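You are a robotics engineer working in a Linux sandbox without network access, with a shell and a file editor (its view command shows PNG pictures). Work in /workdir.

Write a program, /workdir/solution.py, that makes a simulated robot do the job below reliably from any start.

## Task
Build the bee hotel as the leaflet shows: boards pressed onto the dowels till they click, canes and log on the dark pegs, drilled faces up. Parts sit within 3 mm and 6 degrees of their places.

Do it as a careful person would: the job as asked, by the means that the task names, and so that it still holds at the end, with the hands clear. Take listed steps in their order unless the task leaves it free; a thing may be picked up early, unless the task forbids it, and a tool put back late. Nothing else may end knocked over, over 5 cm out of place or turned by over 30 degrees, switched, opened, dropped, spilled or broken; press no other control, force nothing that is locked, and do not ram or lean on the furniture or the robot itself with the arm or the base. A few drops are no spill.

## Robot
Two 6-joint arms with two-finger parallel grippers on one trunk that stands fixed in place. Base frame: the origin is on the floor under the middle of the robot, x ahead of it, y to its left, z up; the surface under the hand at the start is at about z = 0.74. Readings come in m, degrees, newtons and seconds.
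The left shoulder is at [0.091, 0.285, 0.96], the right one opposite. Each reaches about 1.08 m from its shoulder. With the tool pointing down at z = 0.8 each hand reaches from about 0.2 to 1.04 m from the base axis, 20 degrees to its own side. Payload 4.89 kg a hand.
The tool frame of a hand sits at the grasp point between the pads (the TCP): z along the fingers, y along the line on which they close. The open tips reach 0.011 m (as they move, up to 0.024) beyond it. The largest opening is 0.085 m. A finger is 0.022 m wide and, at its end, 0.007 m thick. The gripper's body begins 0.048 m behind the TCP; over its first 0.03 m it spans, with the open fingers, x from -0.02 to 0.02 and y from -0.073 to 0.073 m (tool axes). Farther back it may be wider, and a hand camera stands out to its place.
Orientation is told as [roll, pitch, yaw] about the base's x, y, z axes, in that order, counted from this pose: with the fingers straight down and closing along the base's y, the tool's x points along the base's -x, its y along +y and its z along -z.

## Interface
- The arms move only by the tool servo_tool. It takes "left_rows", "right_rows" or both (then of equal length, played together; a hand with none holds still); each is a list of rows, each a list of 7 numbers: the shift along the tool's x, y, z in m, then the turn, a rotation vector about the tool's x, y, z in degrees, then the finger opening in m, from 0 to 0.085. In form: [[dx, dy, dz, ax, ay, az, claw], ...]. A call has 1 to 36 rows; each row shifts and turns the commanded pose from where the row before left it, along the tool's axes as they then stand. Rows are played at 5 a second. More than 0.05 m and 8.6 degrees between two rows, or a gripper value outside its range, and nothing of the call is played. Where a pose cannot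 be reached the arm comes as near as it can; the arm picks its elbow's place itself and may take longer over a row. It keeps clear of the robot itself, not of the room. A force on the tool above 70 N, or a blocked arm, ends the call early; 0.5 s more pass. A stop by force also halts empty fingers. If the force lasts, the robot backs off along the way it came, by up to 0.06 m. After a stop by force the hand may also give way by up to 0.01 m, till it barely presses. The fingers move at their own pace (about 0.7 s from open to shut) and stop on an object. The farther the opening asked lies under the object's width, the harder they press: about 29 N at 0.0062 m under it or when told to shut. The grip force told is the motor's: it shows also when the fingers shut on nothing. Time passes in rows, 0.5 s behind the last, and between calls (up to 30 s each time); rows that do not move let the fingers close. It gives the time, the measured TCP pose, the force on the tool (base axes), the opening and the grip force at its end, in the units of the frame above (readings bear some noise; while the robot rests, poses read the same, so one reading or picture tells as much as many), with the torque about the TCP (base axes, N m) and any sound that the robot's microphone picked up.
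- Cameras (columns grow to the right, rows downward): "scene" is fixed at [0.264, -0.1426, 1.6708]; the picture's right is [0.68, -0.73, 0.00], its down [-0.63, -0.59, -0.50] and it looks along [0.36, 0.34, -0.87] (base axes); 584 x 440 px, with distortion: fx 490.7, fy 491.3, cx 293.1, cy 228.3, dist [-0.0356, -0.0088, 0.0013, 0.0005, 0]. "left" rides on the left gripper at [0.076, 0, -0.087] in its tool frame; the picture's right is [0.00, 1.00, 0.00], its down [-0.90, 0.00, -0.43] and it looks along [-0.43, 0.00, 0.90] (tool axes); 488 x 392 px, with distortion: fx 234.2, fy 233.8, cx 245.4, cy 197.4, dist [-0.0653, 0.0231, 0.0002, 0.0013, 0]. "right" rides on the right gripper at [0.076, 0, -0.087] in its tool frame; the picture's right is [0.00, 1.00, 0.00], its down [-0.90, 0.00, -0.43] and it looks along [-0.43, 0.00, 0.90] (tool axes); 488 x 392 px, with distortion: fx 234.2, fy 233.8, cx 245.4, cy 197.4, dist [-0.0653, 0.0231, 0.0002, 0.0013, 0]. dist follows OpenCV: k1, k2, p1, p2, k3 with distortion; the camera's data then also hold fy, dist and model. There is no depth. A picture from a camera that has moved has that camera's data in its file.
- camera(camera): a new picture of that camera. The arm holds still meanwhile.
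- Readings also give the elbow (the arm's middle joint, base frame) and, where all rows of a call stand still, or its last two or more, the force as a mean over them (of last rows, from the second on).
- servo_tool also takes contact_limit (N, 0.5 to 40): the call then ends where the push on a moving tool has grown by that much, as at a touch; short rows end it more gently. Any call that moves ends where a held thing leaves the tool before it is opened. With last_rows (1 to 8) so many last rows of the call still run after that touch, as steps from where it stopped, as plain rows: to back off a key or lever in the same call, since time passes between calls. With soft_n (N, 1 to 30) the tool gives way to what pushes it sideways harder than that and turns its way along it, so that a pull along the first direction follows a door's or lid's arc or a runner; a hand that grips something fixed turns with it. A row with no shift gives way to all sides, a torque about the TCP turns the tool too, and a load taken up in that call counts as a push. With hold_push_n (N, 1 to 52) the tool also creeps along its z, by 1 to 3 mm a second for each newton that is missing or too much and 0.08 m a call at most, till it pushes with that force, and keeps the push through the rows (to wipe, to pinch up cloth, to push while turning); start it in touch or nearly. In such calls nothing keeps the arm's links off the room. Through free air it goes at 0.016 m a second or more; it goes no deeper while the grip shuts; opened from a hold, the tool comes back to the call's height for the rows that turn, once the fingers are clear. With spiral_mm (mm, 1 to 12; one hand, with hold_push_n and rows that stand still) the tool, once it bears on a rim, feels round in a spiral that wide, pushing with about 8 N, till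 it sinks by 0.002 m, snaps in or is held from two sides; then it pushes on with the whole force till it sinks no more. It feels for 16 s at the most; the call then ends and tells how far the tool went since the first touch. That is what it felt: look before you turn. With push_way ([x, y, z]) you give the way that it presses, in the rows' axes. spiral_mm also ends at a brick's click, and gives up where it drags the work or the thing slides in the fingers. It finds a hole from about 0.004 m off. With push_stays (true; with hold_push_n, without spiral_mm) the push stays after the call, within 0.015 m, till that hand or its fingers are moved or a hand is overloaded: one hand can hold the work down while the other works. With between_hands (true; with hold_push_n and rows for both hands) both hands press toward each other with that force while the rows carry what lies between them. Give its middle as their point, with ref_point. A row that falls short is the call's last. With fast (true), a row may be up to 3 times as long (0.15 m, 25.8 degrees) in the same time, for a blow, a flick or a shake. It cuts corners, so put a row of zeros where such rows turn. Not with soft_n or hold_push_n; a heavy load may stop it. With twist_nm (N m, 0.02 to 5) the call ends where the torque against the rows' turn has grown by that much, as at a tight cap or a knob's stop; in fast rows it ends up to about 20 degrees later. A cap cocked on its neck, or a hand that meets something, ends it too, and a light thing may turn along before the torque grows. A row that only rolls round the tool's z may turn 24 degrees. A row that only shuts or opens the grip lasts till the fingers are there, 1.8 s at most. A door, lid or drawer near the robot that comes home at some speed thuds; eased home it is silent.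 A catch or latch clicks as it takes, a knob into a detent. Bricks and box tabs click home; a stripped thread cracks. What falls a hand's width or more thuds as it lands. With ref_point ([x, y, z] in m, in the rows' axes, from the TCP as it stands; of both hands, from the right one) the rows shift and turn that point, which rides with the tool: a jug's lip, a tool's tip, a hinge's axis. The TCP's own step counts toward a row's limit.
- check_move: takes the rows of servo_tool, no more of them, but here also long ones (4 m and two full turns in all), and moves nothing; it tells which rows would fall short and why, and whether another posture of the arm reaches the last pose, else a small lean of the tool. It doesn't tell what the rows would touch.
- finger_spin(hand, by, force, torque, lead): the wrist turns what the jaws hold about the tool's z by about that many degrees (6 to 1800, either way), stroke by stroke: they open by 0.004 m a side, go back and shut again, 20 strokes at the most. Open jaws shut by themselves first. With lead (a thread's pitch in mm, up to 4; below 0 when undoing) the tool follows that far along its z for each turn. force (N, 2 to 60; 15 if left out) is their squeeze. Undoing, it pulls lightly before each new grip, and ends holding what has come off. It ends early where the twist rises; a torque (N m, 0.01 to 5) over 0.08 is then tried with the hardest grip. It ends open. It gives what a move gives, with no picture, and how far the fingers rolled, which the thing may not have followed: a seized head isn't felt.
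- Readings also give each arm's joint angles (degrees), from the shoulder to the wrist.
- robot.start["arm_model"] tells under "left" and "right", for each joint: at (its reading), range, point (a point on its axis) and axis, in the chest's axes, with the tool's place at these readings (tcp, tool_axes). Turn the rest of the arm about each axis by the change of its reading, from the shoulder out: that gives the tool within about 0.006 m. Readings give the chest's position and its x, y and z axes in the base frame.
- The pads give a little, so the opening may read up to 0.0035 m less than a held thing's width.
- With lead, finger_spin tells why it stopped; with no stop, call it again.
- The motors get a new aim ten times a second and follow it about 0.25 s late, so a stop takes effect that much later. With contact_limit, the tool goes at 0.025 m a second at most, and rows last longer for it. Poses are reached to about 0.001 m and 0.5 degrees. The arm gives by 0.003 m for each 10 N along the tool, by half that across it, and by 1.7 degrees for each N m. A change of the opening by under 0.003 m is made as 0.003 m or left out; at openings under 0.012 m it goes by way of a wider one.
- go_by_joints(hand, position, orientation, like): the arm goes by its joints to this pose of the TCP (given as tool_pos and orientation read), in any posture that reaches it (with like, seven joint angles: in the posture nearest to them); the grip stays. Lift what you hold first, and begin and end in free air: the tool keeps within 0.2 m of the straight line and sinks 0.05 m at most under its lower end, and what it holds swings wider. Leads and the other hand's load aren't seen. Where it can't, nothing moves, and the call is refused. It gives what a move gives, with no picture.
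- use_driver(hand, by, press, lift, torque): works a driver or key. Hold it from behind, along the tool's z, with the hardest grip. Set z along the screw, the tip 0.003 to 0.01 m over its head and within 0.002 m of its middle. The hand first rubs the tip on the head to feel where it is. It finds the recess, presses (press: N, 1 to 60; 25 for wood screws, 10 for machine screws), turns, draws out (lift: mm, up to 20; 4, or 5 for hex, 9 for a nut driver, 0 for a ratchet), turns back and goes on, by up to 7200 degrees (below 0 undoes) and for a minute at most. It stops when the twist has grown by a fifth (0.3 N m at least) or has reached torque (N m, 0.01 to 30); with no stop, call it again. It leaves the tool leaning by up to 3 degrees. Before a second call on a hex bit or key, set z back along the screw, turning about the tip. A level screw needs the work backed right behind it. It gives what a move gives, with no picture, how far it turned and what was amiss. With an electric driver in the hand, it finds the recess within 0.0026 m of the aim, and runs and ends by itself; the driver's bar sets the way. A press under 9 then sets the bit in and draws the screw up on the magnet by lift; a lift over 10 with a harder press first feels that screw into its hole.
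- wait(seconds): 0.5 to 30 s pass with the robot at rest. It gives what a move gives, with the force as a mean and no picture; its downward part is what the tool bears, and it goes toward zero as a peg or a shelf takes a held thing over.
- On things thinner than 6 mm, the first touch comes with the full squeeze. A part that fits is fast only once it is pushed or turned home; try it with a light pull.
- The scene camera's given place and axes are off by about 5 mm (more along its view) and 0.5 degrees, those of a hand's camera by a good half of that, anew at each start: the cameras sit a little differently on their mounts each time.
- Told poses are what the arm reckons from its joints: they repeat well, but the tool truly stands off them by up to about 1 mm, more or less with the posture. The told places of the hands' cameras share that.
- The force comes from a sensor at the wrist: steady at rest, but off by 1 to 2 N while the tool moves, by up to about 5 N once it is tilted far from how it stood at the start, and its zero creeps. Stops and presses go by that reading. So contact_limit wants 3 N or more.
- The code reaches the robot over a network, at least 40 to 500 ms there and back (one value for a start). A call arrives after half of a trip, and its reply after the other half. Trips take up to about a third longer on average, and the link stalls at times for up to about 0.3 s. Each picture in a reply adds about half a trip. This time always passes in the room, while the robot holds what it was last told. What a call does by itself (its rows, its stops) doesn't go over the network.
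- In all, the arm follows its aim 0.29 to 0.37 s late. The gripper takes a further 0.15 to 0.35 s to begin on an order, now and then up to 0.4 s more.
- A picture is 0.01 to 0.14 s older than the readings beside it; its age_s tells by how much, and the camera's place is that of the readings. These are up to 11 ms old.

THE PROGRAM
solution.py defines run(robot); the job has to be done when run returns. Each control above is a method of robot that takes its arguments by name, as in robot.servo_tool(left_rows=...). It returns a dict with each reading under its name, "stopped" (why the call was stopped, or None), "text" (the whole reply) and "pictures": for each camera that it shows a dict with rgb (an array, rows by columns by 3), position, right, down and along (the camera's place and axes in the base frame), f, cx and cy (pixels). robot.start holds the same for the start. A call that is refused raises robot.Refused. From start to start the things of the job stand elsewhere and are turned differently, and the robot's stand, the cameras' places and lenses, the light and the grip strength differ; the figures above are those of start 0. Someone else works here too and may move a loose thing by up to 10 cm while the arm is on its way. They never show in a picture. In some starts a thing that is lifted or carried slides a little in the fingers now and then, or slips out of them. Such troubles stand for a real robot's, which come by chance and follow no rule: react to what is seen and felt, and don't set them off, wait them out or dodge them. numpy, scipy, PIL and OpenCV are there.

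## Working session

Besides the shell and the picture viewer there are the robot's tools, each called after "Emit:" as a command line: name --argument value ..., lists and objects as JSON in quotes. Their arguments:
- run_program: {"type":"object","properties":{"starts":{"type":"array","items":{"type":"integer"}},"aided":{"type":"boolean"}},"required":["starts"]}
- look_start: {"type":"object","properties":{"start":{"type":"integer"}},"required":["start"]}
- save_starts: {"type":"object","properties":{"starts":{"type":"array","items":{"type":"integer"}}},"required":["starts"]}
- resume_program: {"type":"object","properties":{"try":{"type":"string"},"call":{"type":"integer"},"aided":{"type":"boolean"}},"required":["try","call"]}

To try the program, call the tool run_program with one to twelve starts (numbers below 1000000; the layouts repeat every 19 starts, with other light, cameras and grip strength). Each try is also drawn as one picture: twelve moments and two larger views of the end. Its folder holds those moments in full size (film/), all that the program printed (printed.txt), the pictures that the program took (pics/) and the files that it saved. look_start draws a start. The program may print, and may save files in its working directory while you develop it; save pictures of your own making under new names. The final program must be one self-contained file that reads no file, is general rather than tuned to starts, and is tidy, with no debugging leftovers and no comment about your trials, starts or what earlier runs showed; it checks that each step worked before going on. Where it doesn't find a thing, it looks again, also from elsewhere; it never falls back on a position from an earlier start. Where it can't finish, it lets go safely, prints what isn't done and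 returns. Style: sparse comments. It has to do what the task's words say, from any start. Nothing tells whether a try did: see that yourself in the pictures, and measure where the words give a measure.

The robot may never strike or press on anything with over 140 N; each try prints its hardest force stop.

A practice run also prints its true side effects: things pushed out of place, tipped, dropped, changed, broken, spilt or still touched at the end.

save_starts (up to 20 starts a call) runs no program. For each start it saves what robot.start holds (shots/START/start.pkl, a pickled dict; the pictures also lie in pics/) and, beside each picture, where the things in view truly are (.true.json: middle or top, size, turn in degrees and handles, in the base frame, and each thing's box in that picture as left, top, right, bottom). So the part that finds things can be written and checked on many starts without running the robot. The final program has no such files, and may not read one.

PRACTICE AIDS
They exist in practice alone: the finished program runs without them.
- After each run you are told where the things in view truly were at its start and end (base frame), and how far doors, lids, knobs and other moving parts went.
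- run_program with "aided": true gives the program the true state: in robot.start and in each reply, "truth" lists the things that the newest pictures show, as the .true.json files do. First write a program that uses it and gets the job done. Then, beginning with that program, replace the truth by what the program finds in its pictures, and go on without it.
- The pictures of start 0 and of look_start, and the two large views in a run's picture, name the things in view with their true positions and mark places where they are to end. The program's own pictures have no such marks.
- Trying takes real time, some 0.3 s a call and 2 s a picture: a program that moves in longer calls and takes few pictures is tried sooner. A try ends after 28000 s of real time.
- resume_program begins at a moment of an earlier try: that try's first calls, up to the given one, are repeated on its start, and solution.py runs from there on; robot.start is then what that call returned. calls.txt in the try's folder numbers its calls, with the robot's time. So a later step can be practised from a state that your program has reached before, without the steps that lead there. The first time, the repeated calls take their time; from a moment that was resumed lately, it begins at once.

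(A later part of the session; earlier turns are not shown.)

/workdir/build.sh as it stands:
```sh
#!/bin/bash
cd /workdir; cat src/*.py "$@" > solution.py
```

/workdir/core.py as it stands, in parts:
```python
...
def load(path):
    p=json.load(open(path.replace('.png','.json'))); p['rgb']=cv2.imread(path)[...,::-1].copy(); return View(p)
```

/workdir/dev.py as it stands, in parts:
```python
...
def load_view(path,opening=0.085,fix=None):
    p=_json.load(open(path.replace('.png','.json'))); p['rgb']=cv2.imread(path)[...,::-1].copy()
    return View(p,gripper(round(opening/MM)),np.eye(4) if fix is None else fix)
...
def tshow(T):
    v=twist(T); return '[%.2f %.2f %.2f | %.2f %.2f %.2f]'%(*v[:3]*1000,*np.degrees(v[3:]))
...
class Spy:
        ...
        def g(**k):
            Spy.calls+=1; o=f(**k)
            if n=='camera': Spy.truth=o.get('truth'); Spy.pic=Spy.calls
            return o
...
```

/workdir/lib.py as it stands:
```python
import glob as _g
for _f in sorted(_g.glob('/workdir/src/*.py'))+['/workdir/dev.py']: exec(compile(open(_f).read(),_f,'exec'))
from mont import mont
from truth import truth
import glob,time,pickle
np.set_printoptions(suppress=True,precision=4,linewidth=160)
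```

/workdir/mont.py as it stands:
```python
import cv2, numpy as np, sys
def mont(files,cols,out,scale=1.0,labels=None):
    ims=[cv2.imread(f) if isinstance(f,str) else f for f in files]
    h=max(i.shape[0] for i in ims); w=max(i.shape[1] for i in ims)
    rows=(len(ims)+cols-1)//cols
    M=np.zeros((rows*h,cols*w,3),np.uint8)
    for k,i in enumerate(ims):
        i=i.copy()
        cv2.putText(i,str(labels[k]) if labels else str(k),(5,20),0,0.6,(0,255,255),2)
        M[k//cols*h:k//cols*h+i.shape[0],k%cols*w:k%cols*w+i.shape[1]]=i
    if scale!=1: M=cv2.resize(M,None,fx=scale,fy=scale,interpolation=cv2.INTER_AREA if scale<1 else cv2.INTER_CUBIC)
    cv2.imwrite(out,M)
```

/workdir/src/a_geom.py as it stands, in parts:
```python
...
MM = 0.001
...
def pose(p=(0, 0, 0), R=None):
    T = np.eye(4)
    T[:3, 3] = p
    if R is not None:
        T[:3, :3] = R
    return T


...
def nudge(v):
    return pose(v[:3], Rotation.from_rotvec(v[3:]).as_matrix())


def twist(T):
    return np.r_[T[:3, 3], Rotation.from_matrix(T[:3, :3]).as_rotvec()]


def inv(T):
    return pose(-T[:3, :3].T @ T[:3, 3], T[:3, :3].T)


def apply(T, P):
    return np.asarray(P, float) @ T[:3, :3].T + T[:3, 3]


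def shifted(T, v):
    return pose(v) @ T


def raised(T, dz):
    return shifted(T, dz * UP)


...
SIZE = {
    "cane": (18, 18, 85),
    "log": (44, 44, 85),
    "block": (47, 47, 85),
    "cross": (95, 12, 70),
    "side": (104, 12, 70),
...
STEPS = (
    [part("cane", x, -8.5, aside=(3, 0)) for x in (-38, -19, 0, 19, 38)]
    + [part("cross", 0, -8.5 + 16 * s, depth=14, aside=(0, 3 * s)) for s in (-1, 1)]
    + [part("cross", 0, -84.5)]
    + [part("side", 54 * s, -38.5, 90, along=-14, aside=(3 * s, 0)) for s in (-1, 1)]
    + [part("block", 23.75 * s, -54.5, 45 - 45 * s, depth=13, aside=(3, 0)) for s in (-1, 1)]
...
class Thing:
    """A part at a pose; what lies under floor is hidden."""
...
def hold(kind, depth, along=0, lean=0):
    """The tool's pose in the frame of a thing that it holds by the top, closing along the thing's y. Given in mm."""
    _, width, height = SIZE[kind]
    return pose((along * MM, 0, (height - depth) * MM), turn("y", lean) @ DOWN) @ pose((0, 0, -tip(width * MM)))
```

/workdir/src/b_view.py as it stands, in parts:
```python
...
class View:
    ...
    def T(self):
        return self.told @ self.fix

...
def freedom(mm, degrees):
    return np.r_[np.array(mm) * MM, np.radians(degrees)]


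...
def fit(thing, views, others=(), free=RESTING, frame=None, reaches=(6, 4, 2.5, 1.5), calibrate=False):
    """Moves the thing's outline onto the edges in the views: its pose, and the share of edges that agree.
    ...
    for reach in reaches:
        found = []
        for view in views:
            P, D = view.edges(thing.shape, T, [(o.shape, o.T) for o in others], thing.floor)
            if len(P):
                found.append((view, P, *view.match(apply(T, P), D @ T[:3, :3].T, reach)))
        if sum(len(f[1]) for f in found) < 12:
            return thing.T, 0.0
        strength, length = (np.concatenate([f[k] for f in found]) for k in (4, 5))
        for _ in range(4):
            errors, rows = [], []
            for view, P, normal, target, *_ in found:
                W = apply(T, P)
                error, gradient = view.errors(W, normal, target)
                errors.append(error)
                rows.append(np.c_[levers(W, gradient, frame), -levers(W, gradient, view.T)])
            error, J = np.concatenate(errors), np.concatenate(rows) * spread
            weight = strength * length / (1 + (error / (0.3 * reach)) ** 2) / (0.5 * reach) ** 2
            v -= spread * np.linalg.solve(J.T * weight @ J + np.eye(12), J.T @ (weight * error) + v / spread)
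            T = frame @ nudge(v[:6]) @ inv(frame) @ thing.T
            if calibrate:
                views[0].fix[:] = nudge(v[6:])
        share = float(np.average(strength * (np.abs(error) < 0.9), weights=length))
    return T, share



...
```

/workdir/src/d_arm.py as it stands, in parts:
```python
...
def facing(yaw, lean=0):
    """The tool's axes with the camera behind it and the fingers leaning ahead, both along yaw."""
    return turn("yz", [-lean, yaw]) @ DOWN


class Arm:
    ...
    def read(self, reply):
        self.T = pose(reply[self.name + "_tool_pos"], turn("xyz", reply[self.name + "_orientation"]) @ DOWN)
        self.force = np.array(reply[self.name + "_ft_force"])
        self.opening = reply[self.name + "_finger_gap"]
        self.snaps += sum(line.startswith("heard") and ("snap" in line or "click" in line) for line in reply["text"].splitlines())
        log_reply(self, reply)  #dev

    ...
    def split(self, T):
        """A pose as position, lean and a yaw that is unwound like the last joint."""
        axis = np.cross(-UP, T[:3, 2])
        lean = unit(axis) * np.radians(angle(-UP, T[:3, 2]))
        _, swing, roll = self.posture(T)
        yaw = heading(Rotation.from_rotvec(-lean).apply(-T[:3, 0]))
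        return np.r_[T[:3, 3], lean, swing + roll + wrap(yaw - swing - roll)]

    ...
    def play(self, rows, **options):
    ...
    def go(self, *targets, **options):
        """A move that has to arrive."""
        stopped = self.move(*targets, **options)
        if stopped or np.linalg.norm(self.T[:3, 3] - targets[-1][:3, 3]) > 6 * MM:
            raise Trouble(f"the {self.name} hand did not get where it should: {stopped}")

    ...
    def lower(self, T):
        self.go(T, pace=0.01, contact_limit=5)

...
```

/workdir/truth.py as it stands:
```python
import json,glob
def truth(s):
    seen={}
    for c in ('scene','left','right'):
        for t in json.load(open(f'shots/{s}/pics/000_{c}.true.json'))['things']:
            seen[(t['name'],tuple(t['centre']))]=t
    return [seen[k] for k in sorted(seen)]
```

Emit:
run_program --starts '[1,2,4]' --aided true

```text
start 1: the program crashed; ended at 404 s after 207 calls; force stops 0; side effects: bh shelf2 is still touched; picture: runs/019_start1/film.png
truly, at the start (base frame, m): back board middle [0.832, 0.268, 0.796], turned 4.0 degrees; cross board middle [0.615, 0.428, 0.783], turned -89.0 degrees; cross board middle [0.675, 0.43, 0.783], turned -89.0 degrees; cross board middle [0.735, 0.431, 0.783], turned -89.0 degrees; side board middle [0.704, 0.107, 0.783], turned -78.0 degrees; roof board middle [0.774, 0.595, 0.798], turned -128.0 degrees; side board middle [0.716, 0.048, 0.783], turned -78.0 degrees; roof board middle [0.826, 0.554, 0.798], turned -128.0 degrees; drilled block middle [0.921, 0.035, 0.782], turned 62.0 degrees; drilled block middle [0.644, -0.031, 0.782], turned -50.0 degrees; drilled log middle [0.669, 0.284, 0.782], turned -135.0 degrees; bamboo cane middle [0.732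, -0.034, 0.794], turned -101.0 degrees; bamboo cane middle [0.723, -0.081, 0.794], turned -101.0 degrees; bamboo cane middle [0.713, -0.128, 0.794], turned -101.0 degrees; bamboo cane middle [0.779, -0.043, 0.794], turned -101.0 degrees; bamboo cane middle [0.77, -0.09, 0.794], turned -101.0 degrees
truly, at the end (base frame, m): back board middle [0.832, 0.268, 0.796], turned 4.0 degrees; cross board middle [0.834, 0.243, 0.787], turned -176.0 degrees; cross board middle [0.675, 0.43, 0.783], turned -89.0 degrees; cross board middle [0.83, 0.274, 0.801], turned -176.0 degrees; side board middle [0.704, 0.107, 0.783], turned -78.0 degrees; roof board middle [0.774, 0.595, 0.798], turned -128.0 degrees; side board middle [0.716, 0.048, 0.783], turned -78.0 degrees; roof board middle [0.826, 0.554, 0.798], turned -128.0 degrees; drilled block middle [0.921, 0.035, 0.782], turned 62.0 degrees; drilled block middle [0.644, -0.031, 0.782], turned -50.0 degrees; drilled log middle [0.669, 0.284, 0.782], turned -135.0 degrees; bamboo cane middle [0.794, 0.256, 0.795], turned -53.0 degrees; bamboo cane middle [0.832, 0.259, 0.795], turned -53.0 degrees; bamboo cane middle [0.814, 0.258, 0.795], turned -127.0 degrees; bamboo cane middle [0.852, 0.261, 0.795], turned -52.0 degrees; bamboo cane middle [0.87, 0.262, 0.795], turned -53.0 degrees
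-0.49 0.01] 0.759 [1.58 -0.20 -3.30 | 0.23 -0.88 -0.00] 0.761  true [ 2.1  0.1 -2. ] tilt 0
    hotel [830.3 266.9 751.2 | 0.02 0.04 4.16] 0.769
    aligned [-0.20 0.13 0.27 | 0.15 0.14 0.06] free 0.029
      > 305.6 left ['stopped in row 10 (left hand): the force on the tool changed by as much as was asked; the commanded pose now l']
    press touch 1.117
      > 307.6 left ['heard: snap']
    pressed 28 -0.183 1
    hotel [830.3 267.0 751.0 | -0.02 -0.05 4.41] 0.82
    seated [0.06 0.38 -0.73 | -0.04 -0.25 -0.19] 0.827 1.129 true [1.8 0.3 0. ] tilt 0
checkpoint 6 call 157 cross cpu 42
    pick left cross [733.7 431.4 748.2 | 0.00 0.02 91.34] 0.995 [0.21 0.18 0.15 | 0.00 0.02 0.08]
    gripped 12.0 [ 0.1  1.5 -0.1]
    load [-0.88 -0.59 0.58 | -0.75 0.61 -0.01] 0.847 [-0.93 -0.55 0.66 | -0.72 0.63 0.02] 0.839  true [ 0.  -1.6  0.4] tilt 0
    load [0.25 -0.13 -0.21 | 0.21 -0.01 -0.05] 0.813 [-0.40 0.06 4.04 | 0.66 -0.44 -0.05] 0.593  true [ 1.3 -0.1  0.1] tilt 1
    hotel [830.3 267.1 751.6 | 0.06 0.00 4.29] 0.799
    load [0.51 -0.01 -0.27 | 0.31 -0.81 0.00] 0.882 [0.53 -0.03 -0.08 | 0.30 -0.88 0.00] 0.865  true [1.2 0.7 0.8] tilt 1
    hotel [830.3 267.0 750.8 | 0.07 -0.02 4.27] 0.767
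    aligned [-0.41 -0.55 -0.43 | 0.05 0.01 -0.17] free 0.031
      > 355.1 left ['stopped in row 8 (left hand): the force on the tool changed by as much as was asked; the commanded pose now li']
    press touch 13.617
part 7: the cross stands on its dowels
    hotel [830.3 267.1 751.2 | -0.00 -0.05 4.32] 0.749
    seated [0.11 1.26 -1.92 | -1.36 -0.57 0.36] 0.58 3.696 true [ 0.2 -0.6 14. ] tilt 0
      > 370.7 left ['stopped in row 12 (left hand): the force on the tool changed by as much as was asked; the commanded pose now l']
    press touch 13.617
part 7: the cross stands on its dowels
    hotel [830.2 267.1 751.0 | 0.02 -0.05 4.34] 0.775
    seated [-0.09 1.07 -2.01 | -1.22 -0.24 0.07] 0.732 3.454 true [ 0.3 -0.6 14. ] tilt 0
      > 388.0 left ['stopped in row 12 (left hand): the force on the tool changed by as much as was asked; the commanded pose now l']
    press touch 13.817
part 7: the cross stands on its dowels
    hotel [830.3 267.1 751.3 | 0.01 -0.06 4.40] 0.739
    seated [0.08 1.29 -1.86 | -1.08 -0.44 0.07] 0.702 3.492 true [ 0.2 -0.6 14. ] tilt 0
      > 403.7 left ['stopped in row 12 (left hand): the force on the tool changed by as much as was asked; the commanded pose now l']
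    press touch 13.717
part 7: the cross stands on its dowels
too many troubles

start 2: the program ran to its end; ended at 970 s after 502 calls; force stops 0; side effects: none; picture: runs/019_start2/film.png
truly, at the start (base frame, m): back board middle [0.819, 0.183, 0.796], turned 102.0 degrees; cross board middle [0.699, 0.377, 0.783], turned -98.0 degrees; cross board middle [0.758, 0.369, 0.783], turned -98.0 degrees; cross board middle [0.818, 0.361, 0.783], turned -98.0 degrees; side board middle [0.73, 0.045, 0.783], turned -91.0 degrees; roof board middle [0.613, 0.543, 0.798], turned -88.0 degrees; side board middle [0.729, -0.015, 0.783], turned -91.0 degrees; roof board middle [0.679, 0.545, 0.798], turned -88.0 degrees; drilled block middle [0.622, 0.165, 0.782], turned -150.0 degrees; drilled block middle [0.815, -0.282, 0.782], turned 160.0 degrees; drilled log middle [0.628, -0.09, 0.782], turned 136.0 degrees; bamboo cane middle [0.695, -0.102, 0.794], turned -91.0 degrees; bamboo cane middle [0.694, -0.15, 0.794], turned -91.0 degrees; bamboo cane middle [0.693, -0.198, 0.794], turned -91.0 degrees; bamboo cane middle [0.743, -0.103, 0.794], turned -91.0 degrees; bamboo cane middle [0.742, -0.151, 0.794], turned -91.0 degrees
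truly, at the end (base frame, m): back board middle [0.817, 0.174, 0.796], turned 102.0 degrees; cross board middle [0.841, 0.179, 0.787], turned 101.0 degrees; cross board middle [0.81, 0.173, 0.787], turned 102.0 degrees; side board middle [0.844, 0.235, 0.787], turned -78.0 degrees; roof board middle [0.784, 0.126, 0.802], turned 147.0 degrees; side board middle [0.866, 0.129, 0.787], turned -78.0 degrees; roof board middle [0.768, 0.205, 0.802], turned -124.0 degrees; drilled block middle [0.875, 0.161, 0.794], turned -169.0 degrees; drilled block middle [0.866, 0.207, 0.794], turned -169.0 degrees; drilled log middle [0.779, 0.166, 0.795], turned 177.0 degrees; bamboo cane middle [0.833, 0.138, 0.795], turned -148.0 degrees; bamboo cane middle [0.829, 0.157, 0.795], turned -124.0 degrees; bamboo cane middle [0.822, 0.194, 0.795], turned -147.0 degrees; bamboo cane middle [0.825, 0.175, 0.795], turned -146.0 degrees; bamboo cane middle [0.786, 0.201, 0.795], turned 18.0 degrees; bamboo cane middle [0.8, 0.136, 0.795], turned -84.0 degrees
8 -1.57 -0.20] 0.887  true [0.3 1.  2.6] tilt 1
    hotel [820.4 172.9 750.9 | 0.15 -0.15 101.36] 0.827
    aligned [0.06 -0.31 0.30 | 0.23 -0.25 -0.08] free 0.0
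      > 889.9 left ['stopped in row 4 (left hand): the force on the tool changed by as much as was asked; the commanded pose now li']
    felt True 12.898 [-0.8 -0.6  1.7]
      > 903.5 left ['the left tool went since the first touch: [-0.0006, -0.0007, -0.0122]', 'stopped in row 6 (left hand): it sank and bears again, or is held from two sides; the commanded pose is now th']
    spiral 0.778 [-1.3  0.5  2.8]
      > 911.5 left ['stopped in row 7 (left hand): the force on the tool changed by as much as was asked; the commanded pose now li']
    press touch 0.517
      > 913.5 left ['heard: snap']
    pressed 28 -0.783 1
    hotel [817.3 175.0 751.0 | 0.19 -0.21 100.04] 0.849
    hotel [817.6 175.1 750.3 | 0.08 -0.27 100.11] 0.802
    seated [1.02 -0.19 -1.48 | -0.03 -0.46 -0.14] 0.963 2.158 true [-1.1 -0.5  0. ] tilt 0
checkpoint 16 call 473 roof cpu 70
    pick left roof [678.5 544.4 746.8 | -0.05 0.03 91.32] 1.0 [-0.06 0.27 -0.48 | 0.02 0.03 -0.60]
    gripped 11.9 [-1.  -0.5  1.2]
    load [0.73 -0.02 -0.70 | 0.02 0.35 -0.39] 0.94 [0.80 -0.04 -0.84 | 0.02 0.35 -0.41] 0.947  true [ 1.6 -1.7  1.4] tilt 0
    load [-0.03 -0.50 0.10 | -0.23 0.05 -0.04] 0.967 [-0.04 -0.50 0.12 | -0.23 0.05 -0.04] 0.961  true [ 0.1 -0.7  1.6] tilt 1
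    hotel [816.7 174.5 750.7 | 0.27 0.15 100.05] 0.831
    load [0.08 -0.60 0.10 | -0.29 -0.00 0.08] 0.931 [0.08 -0.60 0.10 | -0.29 0.00 0.07] 0.946  true [ 0.1 -1.   2.1] tilt 0
    hotel [816.8 174.2 750.4 | 0.41 0.13 100.06] 0.806
    aligned [-0.27 -0.07 0.24 | -0.17 -0.25 0.05] free 0.0
      > 948.0 left ['stopped in row 4 (left hand): the force on the tool changed by as much as was asked; the commanded pose now li']
    felt True 10.238 [-1.3  0.3 -2.3]
      > 951.6 left ['the left tool went since the first touch: [0.0004, 0.0004, -0.0051]', 'stopped in row 6 (left hand): it sank and bears again, or is held from two sides; the commanded pose is now th']
    spiral -0.28 [-1.3  0.8  1.9]
      > 959.4 left ['stopped in row 7 (left hand): the force on the tool changed by as much as was asked; the commanded pose now li']
    press touch 0.617
      > 961.4 left ['heard: snap']
    pressed 28 -0.583 1
    hotel [815.7 173.0 750.4 | 0.39 0.10 101.23] 0.823
    seated [-0.88 -0.01 0.66 | 0.21 -0.63 -0.31] 0.999 2.413 true [ 1.9 -0.9  0. ] tilt 0
The bee hotel is built.

start 4: the program crashed; ended at 783 s after 408 calls; force stops 0; side effects: bh cane3 is still touched; picture: runs/019_start4/film.png
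truly, at the start (base frame, m): back board middle [0.627, 0.146, 0.796], turned 150.0 degrees; cross board middle [0.785, 0.373, 0.783], turned -69.0 degrees; cross board middle [0.842, 0.395, 0.783], turned -69.0 degrees; cross board middle [0.898, 0.416, 0.783], turned -69.0 degrees; side board middle [0.811, 0.126, 0.783], turned -83.0 degrees; roof board middle [0.651, 0.569, 0.798], turned -76.0 degrees; side board middle [0.818, 0.067, 0.783], turned -83.0 degrees; roof board middle [0.715, 0.585, 0.798], turned -76.0 degrees; drilled block middle [0.583, -0.154, 0.782], turned 12.0 degrees; drilled block middle [0.808, -0.261, 0.782], turned 110.0 degrees; drilled log middle [1.015, -0.011, 0.782], turned 136.0 degrees; bamboo cane middle [0.68, -0.03, 0.794], turned -105.0 degrees; bamboo cane middle [0.668, -0.077, 0.794], turned -105.0 degrees; bamboo cane middle [0.655, -0.123, 0.794], turned -105.0 degrees; bamboo cane middle [0.726, -0.043, 0.794], turned -105.0 degrees; bamboo cane middle [0.714, -0.089, 0.794], turned -105.0 degrees
truly, at the end (base frame, m): back board middle [0.634, 0.153, 0.796], turned 149.0 degrees; cross board middle [0.647, 0.174, 0.787], turned -31.0 degrees; cross board middle [0.678, 0.226, 0.787], turned -31.0 degrees; cross board middle [0.63, 0.147, 0.787], turned -31.0 degrees; side board middle [0.608, 0.215, 0.787], turned -31.0 degrees; roof board middle [0.651, 0.569, 0.798], turned -76.0 degrees; side board middle [0.7, 0.159, 0.787], turned -31.0 degrees; drilled block middle [0.683, 0.187, 0.794], turned 149.0 degrees; drilled block middle [0.642, 0.212, 0.794], turned 60.0 degrees; drilled log middle [0.615, 0.12, 0.795], turned -140.0 degrees; bamboo cane middle [0.655, 0.151, 0.795], turned -76.0 degrees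; bamboo cane middle [0.622, 0.17, 0.795], turned -98.0 degrees; bamboo cane middle [0.672, 0.141, 0.795], turned -141.0 degrees; bamboo cane middle [0.656, 0.113, 0.864], turned -71.0 degrees; bamboo cane middle [0.713, -0.089, 0.794], turned -105.0 degrees; bamboo cane middle [0.606, 0.181, 0.795], turned -100.0 degrees
.72 0.14 | -0.36 -0.19 0.00] 0.836  true [-1.9  0.1  1.6] tilt 0
    load [-1.17 -0.76 -0.66 | -0.34 0.16 0.00] 0.793 [-1.38 -0.66 -0.24 | -0.27 0.09 0.00] 0.825  true [-1.8 -0.1  1.3] tilt 1
    hotel [634.8 153.3 751.9 | -0.01 -0.00 148.74] 0.777
    load [-1.41 0.78 -0.72 | 0.61 0.33 -0.00] 0.735 [-10.27 -0.12 3.01 | -0.02 4.59 0.00] 0.863 SLID true [-1.9  0.1  1.4] tilt 1
    load [1.61 0.24 -0.40 | 0.33 -0.84 0.03] 0.742 [2.63 0.11 -1.12 | 0.20 -1.11 0.02] 0.759  true [ 5.6 -0.2 -1.2] tilt 5
    hotel [634.7 153.3 751.6 | -0.03 0.03 148.82] 0.763
      > 743.5 left ['stopped in row 6 (left hand): the force on the tool changed by as much as was asked; the commanded pose now li']
part 14: the left hand did not get where it should: stopped in row 6 (left hand): the force on the tool changed by as much as was asked; the commanded pose now lies on the row's line, as far along as the tool got
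    load [1.82 0.62 -0.28 | 0.63 -1.02 0.05] 0.758 [2.38 0.51 -0.88 | 0.52 -1.01 0.04] 0.765  true [ 4.9  1.  -1.5] tilt 5
    hotel [635.0 153.3 751.8 | -0.04 0.03 148.83] 0.764
      > 756.4 left ['stopped in row 6 (left hand): the force on the tool changed by as much as was asked; the commanded pose now li']
part 14: the left hand did not get where it should: stopped in row 6 (left hand): the force on the tool changed by as much as was asked; the commanded pose now lies on the row's line, as far along as the tool got
    load [1.23 0.92 -0.23 | 0.85 -0.59 0.07] 0.788 [1.68 0.73 -1.03 | 0.65 -0.39 0.05] 0.806  true [ 4.9  0.5 -1.3] tilt 5
    hotel [634.7 153.3 751.7 | -0.05 0.02 148.87] 0.776
      > 770.2 left ['stopped in row 6 (left hand): the force on the tool changed by as much as was asked; the commanded pose now li']
part 14: the left hand did not get where it should: stopped in row 6 (left hand): the force on the tool changed by as much as was asked; the commanded pose now lies on the row's line, as far along as the tool got
    load [1.48 0.90 -0.23 | 0.85 -0.76 0.07] 0.76 [7.43 0.48 -0.19 | 0.52 -4.59 0.04] 0.869  true [ 4.7  0.7 -1. ] tilt 5
    hotel [634.9 153.3 751.7 | -0.05 0.03 148.87] 0.766
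      > 783.3 left ['stopped in row 7 (left hand): the force on the tool changed by as much as was asked; the commanded pose now li']
part 14: the left hand did not get where it should: stopped in row 7 (left hand): the force on the tool changed by as much as was asked; the commanded pose now lies on the row's line, as far along as the tool got
too many troubles
```

```bash
cd /workdir; for s in 1 2 4; do echo == $s; grep -E "calibrate|SLID|set_down|^part|pick right|felt True 1[0-9]|press touch [2-9]|press touch 1[0-9]" runs/019_start$s/printed.txt | cut -c1-190 | head -14; done; python3 - <<'E'
import re,numpy as np
for r in ('018_start0','019_start1','019_start2','019_start4'):
    print(r)
    for l in open(f'runs/{r}/printed.txt'):
        if l.startswith('checkpoint'): print('\n ',l.split()[1],l.split()[4],end=': ')
        m=re.search(r'true (\[.*\]) tilt (\d+)',l)
        if m and ('load' in l or 'seated' in l) and r!='018_start0': print(('S' if 'seated' in l else '')+' '.join(m.group(1).split()),m.group(2),end=' ')
E
```

```text
== 1
    calibrate left [830.4 267.0 751.3 | 0.15 0.01 4.30] 0.847 [0.39 -0.20 0.42 | -0.16 0.19 -0.10]
    calibrate right [830.4 267.0 752.0 | 0.00 -0.00 4.30] 0.847 [0.82 -1.09 -2.47 | 0.55 -0.19 -0.25]
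    press touch 13.617
part 7: the cross stands on its dowels
    press touch 13.617
part 7: the cross stands on its dowels
    press touch 13.817
part 7: the cross stands on its dowels
    press touch 13.717
part 7: the cross stands on its dowels
== 2
    calibrate left [818.2 183.0 750.8 | 0.24 -0.10 101.33] 0.872 [0.44 -0.87 -2.20 | -0.34 0.07 0.37]
    calibrate right [818.2 183.0 752.0 | -0.00 -0.00 101.34] 0.863 [1.25 -2.10 3.12 | -0.07 0.06 -0.14]
    load [1.76 -0.21 0.67 | -0.20 -1.09 -0.00] 0.589 [2.22 -0.14 -0.54 | 0.05 0.63 0.00] 0.896 SLID true [ 3.5 -0.   1.2] tilt 1
    pick right cane [692.1 -198.5 752.3 | -0.02 0.04 4.00] 0.796 [1.48 0.07 0.33 | -0.01 0.00 -0.00]
    set_down [690.0 135.0 740.0 | 0.00 0.00 41.39]
    felt True 15.801 [-0.3 -0.1  1.4]
    pick right cane [789.4 -103.9 752.1 | -0.03 0.02 -0.00] 0.925 [0.94 0.84 0.16 | -0.01 0.00 -0.00]
    set_down [690.0 135.0 740.0 | 0.00 0.00 41.39]
    pick right block [812.8 -280.5 741.4 | 0.02 0.06 69.89] 0.578 [1.75 0.40 0.54 | -0.01 0.01 0.15]
    set_down [645.0 135.0 740.0 | 0.00 0.00 43.50]
    pick right cane [739.8 -198.4 752.1 | -0.04 0.03 4.00] 0.84 [1.13 1.76 0.21 | -0.01 0.01 -0.00]
    set_down [690.0 135.0 740.0 | 0.00 0.00 41.39]
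    pick right cane [740.5 -150.7 752.1 | -0.04 0.01 -0.00] 0.913 [0.96 1.51 0.21 | -0.01 0.00 -0.00]
    set_down [690.0 135.0 740.0 | 0.00 0.00 41.39]
== 4
    calibrate left [627.8 146.3 751.8 | 0.08 -0.06 149.34] 0.843 [1.73 1.25 2.41 | -0.33 0.14 0.09]
    calibrate right [627.8 146.3 752.0 | -0.00 -0.00 149.34] 0.809 [1.78 -0.28 0.77 | -0.41 0.12 0.01]
    load [-2.78 -0.09 1.00 | -0.04 2.02 -0.00] 0.558 [-2.38 -0.02 -0.20 | 0.10 0.23 0.00] 0.868 SLID true [-3.6 -0.3  1.5] tilt 0
    felt True 12.524 [-0.1  0.5 -0.4]
    felt True 13.86 [0.2 0.3 0.7]
    felt True 12.456 [ 0.1  0.4 -0.4]
    pick right block [806.3 -261.0 741.1 | -0.04 0.03 19.72] 0.677 [-0.35 0.97 0.80 | -0.03 0.01 0.66]
    set_down [600.0 0.0 740.0 | 0.00 0.00 -2.14]
    pick right log [1012.1 -12.1 741.0 | -0.01 0.01 4.00] 0.963 [-2.59 0.26 1.19 | 0.01 0.01 0.00]
    set_down [855.0 240.0 740.0 | 0.00 0.00 39.69]
    load [-1.41 0.78 -0.72 | 0.61 0.33 -0.00] 0.735 [-10.27 -0.12 3.01 | -0.02 4.59 0.00] 0.863 SLID true [-1.9  0.1  1.4] tilt 1
part 14: the left hand did not get where it should: stopped in row 6 (left hand): the force on the tool changed by as much as was asked; the commanded pose now lies on the row's line, as far
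part 14: the left hand did not get where it should: stopped in row 6 (left hand): the force on the tool changed by as much as was asked; the commanded pose now lies on the row's line, as far
part 14: the left hand did not get where it should: stopped in row 6 (left hand): the force on the tool changed by as much as was asked; the commanded pose now lies on the row's line, as far
018_start0

  5 cross: 
  6 cross: 
  7 cross: 
  8 side: 
  9 side: 
  10 block: 
  11 block: 
  12 log: 
  13 cane: 
  14 cane: 
  15 roof: 
  16 roof: 019_start1

  0 cane: [2.1 1.8 0.8] 0 [3.1 0.5 0.7] 0 [2.6 0.5 0.5] 0 S[1.1 0.4 0.5] 0 
  1 cane: [3. 0.1 0.8] 0 [2.8 0.5 1. ] 0 [3.5 0.1 1. ] 0 S[2.1 0.7 0.5] 0 
  2 cane: [1.8 2.1 1.7] 0 [3.2 0.6 1.7] 0 [2.6 0.1 2. ] 0 S[1.1 0.3 0.5] 0 
  3 cane: [2.4 1.6 0.8] 0 [2.7 0.5 1.2] 1 [2.8 0.4 1.4] 0 S[2. 0.8 0.5] 0 
  4 cane: [2.1 1.2 0.3] 1 [2.6 1.2 0.9] 0 [3.1 0.9 0.9] 0 S[0.9 0.4 0.5] 0 
  5 cross: [ 0.1 -1.1 -3.2] 0 [ 2.1 -0.2 -1.9] 0 [ 2.1 0.1 -2. ] 0 S[1.8 0.3 0. ] 0 
  6 cross: [ 0. -1.6 0.4] 0 [ 1.3 -0.1 0.1] 1 [1.2 0.7 0.8] 1 S[ 0.2 -0.6 14. ] 0 S[ 0.3 -0.6 14. ] 0 S[ 0.2 -0.6 14. ] 0 019_start2

  0 cane: [ 3.5 -0. 1.2] 1 [0.1 0.2 1.4] 0 [0.7 0.5 1.1] 0 S[-0.5 -0.8 0.5] 0 
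  1 cane: [0.5 0.7 0.5] 1 [0.6 0. 0.6] 1 [0.9 0.7 0.5] 1 S[-0.3 -1.1 0.5] 0 
  2 cane: [2.4 0.3 1.9] 1 [2.5 0.6 1.7] 1 [1.8 0.5 1.4] 0 S[-0.7 -0.9 0.5] 0 
  3 cane: [ 1.5 -0.6 0.4] 0 [2.3 0. 1.5] 1 [ 2. -0. 1.1] 1 [2. 1. 1.5] 0 S[ 0. -0.8 0.5] 0 
  4 cane: [ 20.7 2.2 -19.1] 0 S[-19.6 -0.8 0.5] 0 
  5 cross: [ 0.8 -0.5 1.3] 0 [-0.1 0.8 0.8] 1 [0.1 1. 1.1] 1 S[-0.3 -1. 0. ] 0 
  6 cross: [ 1.8 -1. 1.3] 1 [-0.4 0.7 1.3] 1 [-0.3 1. 1. ] 1 S[ 0.1 -1.2 0. ] 0 
  7 cross: [ 2. -1.3 0.6] 0 [0.7 0.4 1.7] 1 [1.3 1. 1.4] 1 S[-0.4 -0.8 0. ] 0 
  8 side: [0.6 0.1 1.6] 0 [ 0.5 -0.4 1.7] 1 [0.7 0.3 1.9] 1 S[-1. -0.4 0. ] 0 
  9 side: [ 2.5 -0.1 1.6] 0 [ 1.1 -0.3 1.7] 0 [ 1.2 -0.3 2. ] 0 S[-1.5 0.6 0. ] 0 
  10 block: [ 2.4 -0.9 1. ] 0 [ 0.2 -0.2 2.1] 1 [ 0.1 -0.1 1.2] 0 S[-0.4 0.6 -0.5] 0 
  11 block: [ 4. -0.3 -0.1] 0 [0.4 1. 1.1] 0 [-0.5 1.3 1.8] 1 [-0.3 1.2 2.3] 1 S[-0.9 -1.5 -0.5] 0 
  12 log: [1.3 0.7 1. ] 0 [ 1.6 -0.2 1.3] 0 [1.2 0.1 0.8] 0 S[-1.2 0.6 0.5] 0 
  13 cane: S[-21. -27.8 0.5] 0 
  14 cane: [ 0.1 -0.9 0.7] 0 [2.1 0.6 1.5] 0 [ 1.1 -0.2 1.2] 0 [ 1.4 -1.1 0.6] 0 S[ 0.5 -0.9 0.5] 0 
  15 roof: [ 2. -1.6 1.5] 0 [-0.3 0.4 2.1] 1 [0.3 1. 2.6] 1 S[-1.1 -0.5 0. ] 0 
  16 roof: [ 1.6 -1.7 1.4] 0 [ 0.1 -0.7 1.6] 1 [ 0.1 -1. 2.1] 0 S[ 1.9 -0.9 0. ] 0 019_start4

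  0 cane: [-2.7 0.7 1.7] 0 [-3.6 -0.3 1.5] 0 [-1.2 0.5 1.7] 0 [-1.1 -0.3 1.5] 0 S[ 0.6 -0.1 0.5] 0 
  1 cane: [-0.4 -0.8 1.1] 0 [-0.8 -0.8 0.8] 0 [-0.6 -0.6 1.4] 0 S[ 0.5 -0.6 0.5] 0 
  2 cane: [ 20.3 -0.3 -19.8] 0 S[-18.1 -0.5 0.5] 0 
  3 cane: [-1.9 -0.5 1.4] 0 [-3.1 -0.4 0.8] 1 [-2.9 -0.4 1. ] 0 S[ 1.1 -0.1 0.5] 0 
  4 cane: [ 19.9 0.7 -19.6] 0 S[-17.3 -0.4 0.5] 0 
  5 cross: [-0.4 -0.8 1.1] 1 [-0.3 -0.1 0.6] 1 [0.4 0.3 0.6] 0 S[ 1.2 -0.1 0. ] 0 
  6 cross: [-1. -0.9 0.3] 0 [-0.3 -0.5 0.1] 1 [-0.9 0.4 0. ] 1 S[0.8 0.2 0. ] 0 
  7 cross: [-1. -0.4 -0.1] 0 [-0.7 0.2 0.3] 0 [-0.4 0.4 0.9] 1 S[0.7 0.7 0. ] 0 
  8 side: [-1. 0.2 0.9] 0 [-0.1 1.1 0.7] 0 [0.2 0.4 1.1] 1 S[ 0. -0.8 0. ] 0 
  9 side: [-1.1 0. 0.5] 0 [-0.1 0.3 0.2] 0 [-0. 0.7 0.2] 0 S[-0.5 -1. 0. ] 0 
  10 block: [-0.5 -0.5 1.7] 0 [-0.5 1.1 0.5] 0 [-0.1 0.6 0.6] 0 S[ 0.2 0.3 -0.5] 0 
  11 block: [ 1.7 0.7 -0.1] 0 [-1.4 0.2 0.6] 0 [-0.9 0.3 0.8] 1 [-1.3 0.5 0.4] 1 S[ 0.5 0.6 -0.5] 0 
  12 log: [ 4.2 0.5 -0.1] 0 [-1.7 0.2 0.5] 0 [-0.7 0.1 0.1] 1 [-0.9 0.2 0.1] 1 S[-0.1 0. 0.5] 0 
  13 cane: [-1.9 0.1 1.6] 0 [-1.8 -0.1 1.3] 1 [-1.9 0.1 1.4] 1 [ 5.6 -0.2 -1.2] 5 [ 4.9 1. -1.5] 5 [ 4.9 0.5 -1.3] 5 [ 4.7 0.7 -1. ] 5 
```

```bash
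cd /workdir && head -18 runs/014_start1/printed.txt | cut -c1-120 | tail -15; cat > exp6.py <<'E'
def run(robot):
    L=Arm(robot,'left')
    def rd(tag):
        a=L.T.copy(); L.read(robot.wait(seconds=0.5)); b=L.T.copy(); L.read(robot.wait(seconds=0.5)); print(tag,'settle',tshow(inv(a)@b),tshow(inv(b)@L.T))
    L.go(pose((0.7,0.3,0.97),facing(-40))); rd('fly')
    L.lower(raised(L.T,-0.05)); rd('lower')
    L.go(raised(L.T,0.05)); rd('up')
    L.go(shifted(L.T,(0.003,0.002,0))); rd('small')
    rng=np.random.default_rng(0)
    P=np.array([0,0,0.07])
    for mode in ('raw','round'):
      for trial in range(4):
        G=L.T@nudge(np.r_[rng.uniform(-3,3,3)*MM,np.radians(rng.uniform(-.5,.5,3))])
        L.go(G); out=[]
        for k in range(6):
            e=apply(inv(L.T)@G,P)-P; out.append('(%.2f %.2f)'%(e[0]*1e3,e[1]*1e3))
            r=np.r_[e,0,0,0]
            if mode=='round':
                best=min(itertools.product((-1,0,1),repeat=2),key=lambda ab:abs(e[0]*1e3-ab[0]-0.61*ab[1])+0.1*abs(ab[1])); r[0],r[4]=best[0]*MM,best[1]*0.5
                best=min(itertools.product((-1,0,1),repeat=2),key=lambda ab:abs(e[1]*1e3-ab[0]+0.61*ab[1])+0.1*abs(ab[1])); r[1],r[3]=best[0]*MM,best[1]*0.5; r[2]=0
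            L.play([r])
        print(mode,*out,tshow(inv(G)@L.T))
E
./build.sh dev.py exp6.py
```

```text
3 [ 0.  1. -1.] [ 0.  0. -0.] [0.32 0.38 0.50 | 0.00 0.10 -0.00]
4 [0. 1. 0.] [-0.  0.  0.] [-0.14 0.55 0.40 | 0.00 0.10 -0.00]
5 [ 1. -1. -1.] [ 0. -0.  0.] [0.09 0.52 0.20 | 0.00 0.00 0.00]
6 [-1. -1.  0.] [ 0.  0. -0.] [-0.22 1.05 0.20 | 0.00 0.10 -0.00]
7 [-1. -1. -1.] [0.5 0.  0. ] [0.37 0.31 0.20 | -0.00 -0.10 0.00]
8 [-1.  0.  1.] [0.  0.  0.5] [0.08 0.49 0.20 | 0.00 -0.10 0.00]
9 [1. 1. 0.] [0.5 0.5 0. ] [0.07 1.27 0.17 | 0.20 0.00 -0.01]
10 [1. 1. 1.] [ 0.   0.5 -0.5] [-0.23 0.34 -0.03 | 0.21 -0.10 -0.01]
11 [0. 1. 1.] [ 0.   0.  -0.5] [0.27 0.62 0.16 | 0.22 -0.11 -0.01]
12 [0. 0. 1.] [ 0.5 -0.5  0.5] [0.26 0.64 0.25 | 0.01 -0.20 0.00]
13 [0. 0. 1.] [ 0.  -0.5 -0.5] [0.38 0.68 0.15 | 0.01 0.28 0.00]
7 up [0.21 -0.68 -0.28 | -0.21 -0.26 -0.43] 0.74 0.012 [0]
7 away [0.56 -0.35 -1.00 | -0.14 0.03 0.11] 0.73 0.012 [0]
7 back [-0.30 -0.57 -1.38 | -0.11 -0.39 -0.69] 0.77 0.012 [0]
      > 44.6 left ["stopped in row 10 (left hand): the force on the tool changed by as much as was asked; the commanded 
```

Emit:
run_program --starts '[1]' --aided true

```text
start 1: the program ran to its end; ended at 77 s after 68 calls; force stops 0; side effects: none; picture: runs/020_start1/film.png
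truly, at the start (base frame, m): back board middle [0.832, 0.268, 0.796], turned 4.0 degrees; cross board middle [0.615, 0.428, 0.783], turned -89.0 degrees; cross board middle [0.675, 0.43, 0.783], turned -89.0 degrees; cross board middle [0.735, 0.431, 0.783], turned -89.0 degrees; side board middle [0.704, 0.107, 0.783], turned -78.0 degrees; roof board middle [0.774, 0.595, 0.798], turned -128.0 degrees; side board middle [0.716, 0.048, 0.783], turned -78.0 degrees; roof board middle [0.826, 0.554, 0.798], turned -128.0 degrees; drilled block middle [0.921, 0.035, 0.782], turned 62.0 degrees; drilled block middle [0.644, -0.031, 0.782], turned -50.0 degrees; drilled log middle [0.669, 0.284, 0.782], turned -135.0 degrees; bamboo cane middle [0.732, -0.034, 0.794], turned -101.0 degrees; bamboo cane middle [0.723, -0.081, 0.794], turned -101.0 degrees; bamboo cane middle [0.713, -0.128, 0.794], turned -101.0 degrees; bamboo cane middle [0.779, -0.043, 0.794], turned -101.0 degrees; bamboo cane middle [0.77, -0.09, 0.794], turned -101.0 degrees
truly, at the end (base frame, m): back board middle [0.832, 0.268, 0.796], turned 4.0 degrees; cross board middle [0.615, 0.428, 0.783], turned -89.0 degrees; cross board middle [0.675, 0.43, 0.783], turned -89.0 degrees; cross board middle [0.735, 0.431, 0.783], turned -89.0 degrees; side board middle [0.704, 0.107, 0.783], turned -78.0 degrees; roof board middle [0.774, 0.595, 0.798], turned -128.0 degrees; side board middle [0.716, 0.048, 0.783], turned -78.0 degrees; roof board middle [0.826, 0.554, 0.798], turned -128.0 degrees; drilled block middle [0.921, 0.035, 0.782], turned 62.0 degrees; drilled block middle [0.644, -0.031, 0.782], turned -50.0 degrees; drilled log middle [0.669, 0.284, 0.782], turned -135.0 degrees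; bamboo cane middle [0.732, -0.034, 0.794], turned -101.0 degrees; bamboo cane middle [0.723, -0.081, 0.794], turned -101.0 degrees; bamboo cane middle [0.713, -0.128, 0.794], turned -101.0 degrees; bamboo cane middle [0.779, -0.043, 0.794], turned -101.0 degrees; bamboo cane middle [0.77, -0.09, 0.794], turned -101.0 degrees
fly settle [0.27 0.17 0.40 | -0.00 -0.10 0.30] [0.00 0.00 -0.10 | 0.00 0.00 0.00]
lower settle [0.00 0.00 0.10 | 0.00 0.00 0.00] [0.00 0.00 -0.10 | 0.00 0.00 0.00]
up settle [-0.06 -0.08 0.10 | 0.10 -0.00 0.00] [0.00 0.00 -0.10 | 0.00 0.00 0.00]
small settle [-0.06 -0.08 -0.10 | 0.00 0.00 0.00] [0.00 0.00 0.00 | 0.00 0.00 0.00]
raw (-0.39 -0.94) (0.20 0.52) (0.04 0.02) (0.03 0.16) (0.03 0.16) (-0.29 -0.51) [-0.24 0.51 -0.44 | 0.18 0.38 0.09]
raw (-0.53 0.04) (0.17 0.66) (-0.06 -0.37) (0.22 0.46) (0.17 0.24) (-0.45 -0.68) [-0.19 -0.57 -0.85 | -0.33 0.08 -0.00]
raw (0.14 -0.10) (0.36 -0.15) (-0.18 0.30) (0.04 0.25) (0.04 0.25) (0.04 0.25) [0.16 -0.34 0.05 | -0.08 -0.16 -0.04]
raw (-0.49 -1.08) (1.02 -0.52) (-0.68 0.25) (0.29 0.00) (0.29 -0.30) (-0.60 0.49) [-0.32 0.01 -0.31 | -0.12 0.03 -0.14]
round (0.41 -0.05) (-0.73 0.14) (-0.14 0.49) (-0.26 0.36) (0.12 -0.36) (0.21 0.02) [0.31 0.38 0.24 | 0.52 -0.59 -0.15]
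round (0.16 -0.53) (0.36 -0.10) (0.14 0.42) (-0.14 -0.08) (-0.07 -0.00) (-0.07 -0.00) [1.07 1.08 0.03 | 0.88 -0.82 0.30]
round (0.36 0.08) (-0.46 0.64) (-0.58 0.19) (0.48 -0.15) (0.26 0.34) (-0.15 -0.46) [1.95 -0.21 -0.03 | -0.46 -1.47 0.19]
round (-0.03 0.40) (-0.53 -0.04) (0.12 0.24) (0.19 0.32) (0.01 -0.83) (0.14 0.10) [0.75 1.15 -0.29 | 0.91 -0.73 -0.20]
```

```bash
cd /workdir && python3 - <<'E'
p='src/b_view.py'; s=open(p).read()
s=s.replace('''        strength, length = (np.concatenate([f[k] for f in found]) for k in (4, 5))
''','''        normals, strength, length = (np.concatenate([f[k] for f in found]) for k in (2, 4, 5))
''')
s=s.replace('''        share = float(np.average(strength * (np.abs(error) < 0.9), weights=length))
''','''        weights = length[:, None] * normals**2
        share = float(np.mean(strength * (np.abs(error) < 0.9) @ weights / (weights.sum(0) + 1e-9)))
''')
open(p,'w').write(s)
E
cat > ds.py <<'E'
from lib import *
import re
def dataset(run):
    """yields (step index, role, view, true offset)"""
    st=[pickle.load(open(f,'rb')) for f in sorted(glob.glob(f'runs/{run}/state_*.pkl'))]
    fs=[f for f in sorted(glob.glob(f'runs/{run}/pics/*.png')) if not f.split('/')[-1].startswith('000')]
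    lines=[l.strip() for l in open(f'runs/{run}/printed.txt')]
    ev=[];n=None;prev=''
    for l in lines:
        w=l.split(' ')[0]
        if w=='checkpoint': n=int(l.split()[1])
        if w in('pick','load') or w=='hotel' and prev!='load': ev.append((n,w if w!='load' else 'fresh' if prev=='pick' else 'load',l))
        if w in('pick','load','hotel'): prev=w
    fs=fs[len(fs)-len(ev):]
    for f,(n,w,l) in zip(fs,ev):
        yield n,w,f,st[0]['fix'][int('right' in f)],l
E
cat > t14.py <<'E'
from ds import *
rows=collections.defaultdict(list)
FREE=freedom((1.5,0.3,3),(1.5,1.5,0.3))
def gauge(v,kind,H):
    out=[]
    pads=v.tool@pose((0,0,0.02))
    for dz in (0,4,8,12):
        t=Thing(kind,v.tool@pose((0,0,dz*MM))@H)
        T,s=fit(t,[v],(),FREE,pads,(6,4,2.5,1.5)); out.append((s-0.004*dz,s,T))
    return max(out,key=lambda o:o[0])
for run in ('018_start0','019_start1','019_start2','019_start4'):
  for n,w,f,fix,l in dataset(run):
    if w not in('fresh','load') or 'right' in f: continue
    s=STEPS[n]; depth=s.depth
    v=load_view(f,SIZE[s.kind][1]*MM,fix)
    best=None
    for al in {s.along,-s.along}:
        H=inv(hold(s.kind,depth,al)); g=gauge(v,s.kind,H)
        if best is None or g[0]>best[0][0]: best=(g,H)
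    (_,sh,T0),H=best
    e0=twist(inv(v.tool@H)@T0)
    errs=[]
    for p in ((0,-3,0),(0,-6,0),(0,-10,0),(2,0,0),(0,-4,2)):
        H2=pose((0,0,0.02))@nudge(np.array([p[0]*MM,0,p[1]*MM,0,np.radians(p[2]),0]))@pose((0,0,-0.02))@H
        T=gauge(v,s.kind,H2)[2]; e=twist(inv(T0)@T); errs.append((abs(e[0])*1e3,abs(e[2])*1e3))
    rows[s.kind,w].append(np.r_[sh,e0[0]*1e3,e0[2]*1e3,np.degrees(e0[4]),np.max(errs,0)])
for k,r in sorted(rows.items()):
    r=np.array(r); print(k,len(r),'share min %.2f med %.2f'%(r[:,0].min(),np.median(r[:,0])),'x z pitch med',np.round(np.median(r[:,1:4],0),1),'maxabs',np.round(np.abs(r[:,1:4]).max(0),1),'perturbed err x,z med',np.round(np.median(r[:,4:],0),1),'max',np.round(r[:,4:].max(0),1))
E
python3 t14.py
```

```text
('block', 'fresh') 6 share min 0.65 med 0.80 x z pitch med [ 0.8 -0.5 -0.3] maxabs [1.8 1.2 0.4] perturbed err x,z med [0. 0.] max [0.2 0.4]
('block', 'load') 12 share min 0.63 med 0.91 x z pitch med [ 0.3 -0.1 -0.3] maxabs [1.1 1.2 0.5] perturbed err x,z med [0. 0.] max [0.  0.1]
('cane', 'fresh') 20 share min 0.78 med 0.87 x z pitch med [ 0.4 -0.4  0.2] maxabs [2.7 2.2 0.8] perturbed err x,z med [0.3 0.6] max [0.9 2.3]
('cane', 'load') 45 share min 0.57 med 0.82 x z pitch med [ 0.  -0.8  0.4] maxabs [2.8 2.1 1.7] perturbed err x,z med [0.4 0.9] max [5.5 4.6]
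('cross', 'fresh') 11 share min 0.86 med 0.91 x z pitch med [-0.3  0.4  0.5] maxabs [2.  3.7 1.5] perturbed err x,z med [0.3 0.1] max [0.4 1. ]
('cross', 'load') 22 share min 0.66 med 0.87 x z pitch med [-0.1  0.2  0.1] maxabs [2.  4.5 2. ] perturbed err x,z med [0.2 0.2] max [3.5 2.6]
('log', 'fresh') 3 share min 0.84 med 0.85 x z pitch med [-0.6 -0.1  0. ] maxabs [0.7 0.5 0.2] perturbed err x,z med [0.  0.1] max [0.  0.1]
('log', 'load') 6 share min 0.76 med 0.82 x z pitch med [-0.6 -0.1  0.2] maxabs [1.3 0.5 0.4] perturbed err x,z med [0.  0.1] max [0.6 0.3]
('roof', 'fresh') 4 share min 0.97 med 0.99 x z pitch med [ 0.1 -1.1  0.3] maxabs [1.9 1.5 0.5] perturbed err x,z med [0.1 0.3] max [0.2 0.6]
('roof', 'load') 8 share min 0.79 med 0.92 x z pitch med [-0.5 -0.8  0.4] maxabs [3.1 1.4 0.9] perturbed err x,z med [0.1 1. ] max [6.3 5.9]
('side', 'fresh') 6 share min 0.81 med 0.86 x z pitch med [-0.5 -0.3  0.2] maxabs [2.6 0.6 2. ] perturbed err x,z med [0.3 0.9] max [5.4 1.4]
('side', 'load') 12 share min 0.79 med 0.89 x z pitch med [-0.3  0.2  0.1] maxabs [2.5 2.4 1.9] perturbed err x,z med [0.1 0.6] max [6.3 1.8]
```

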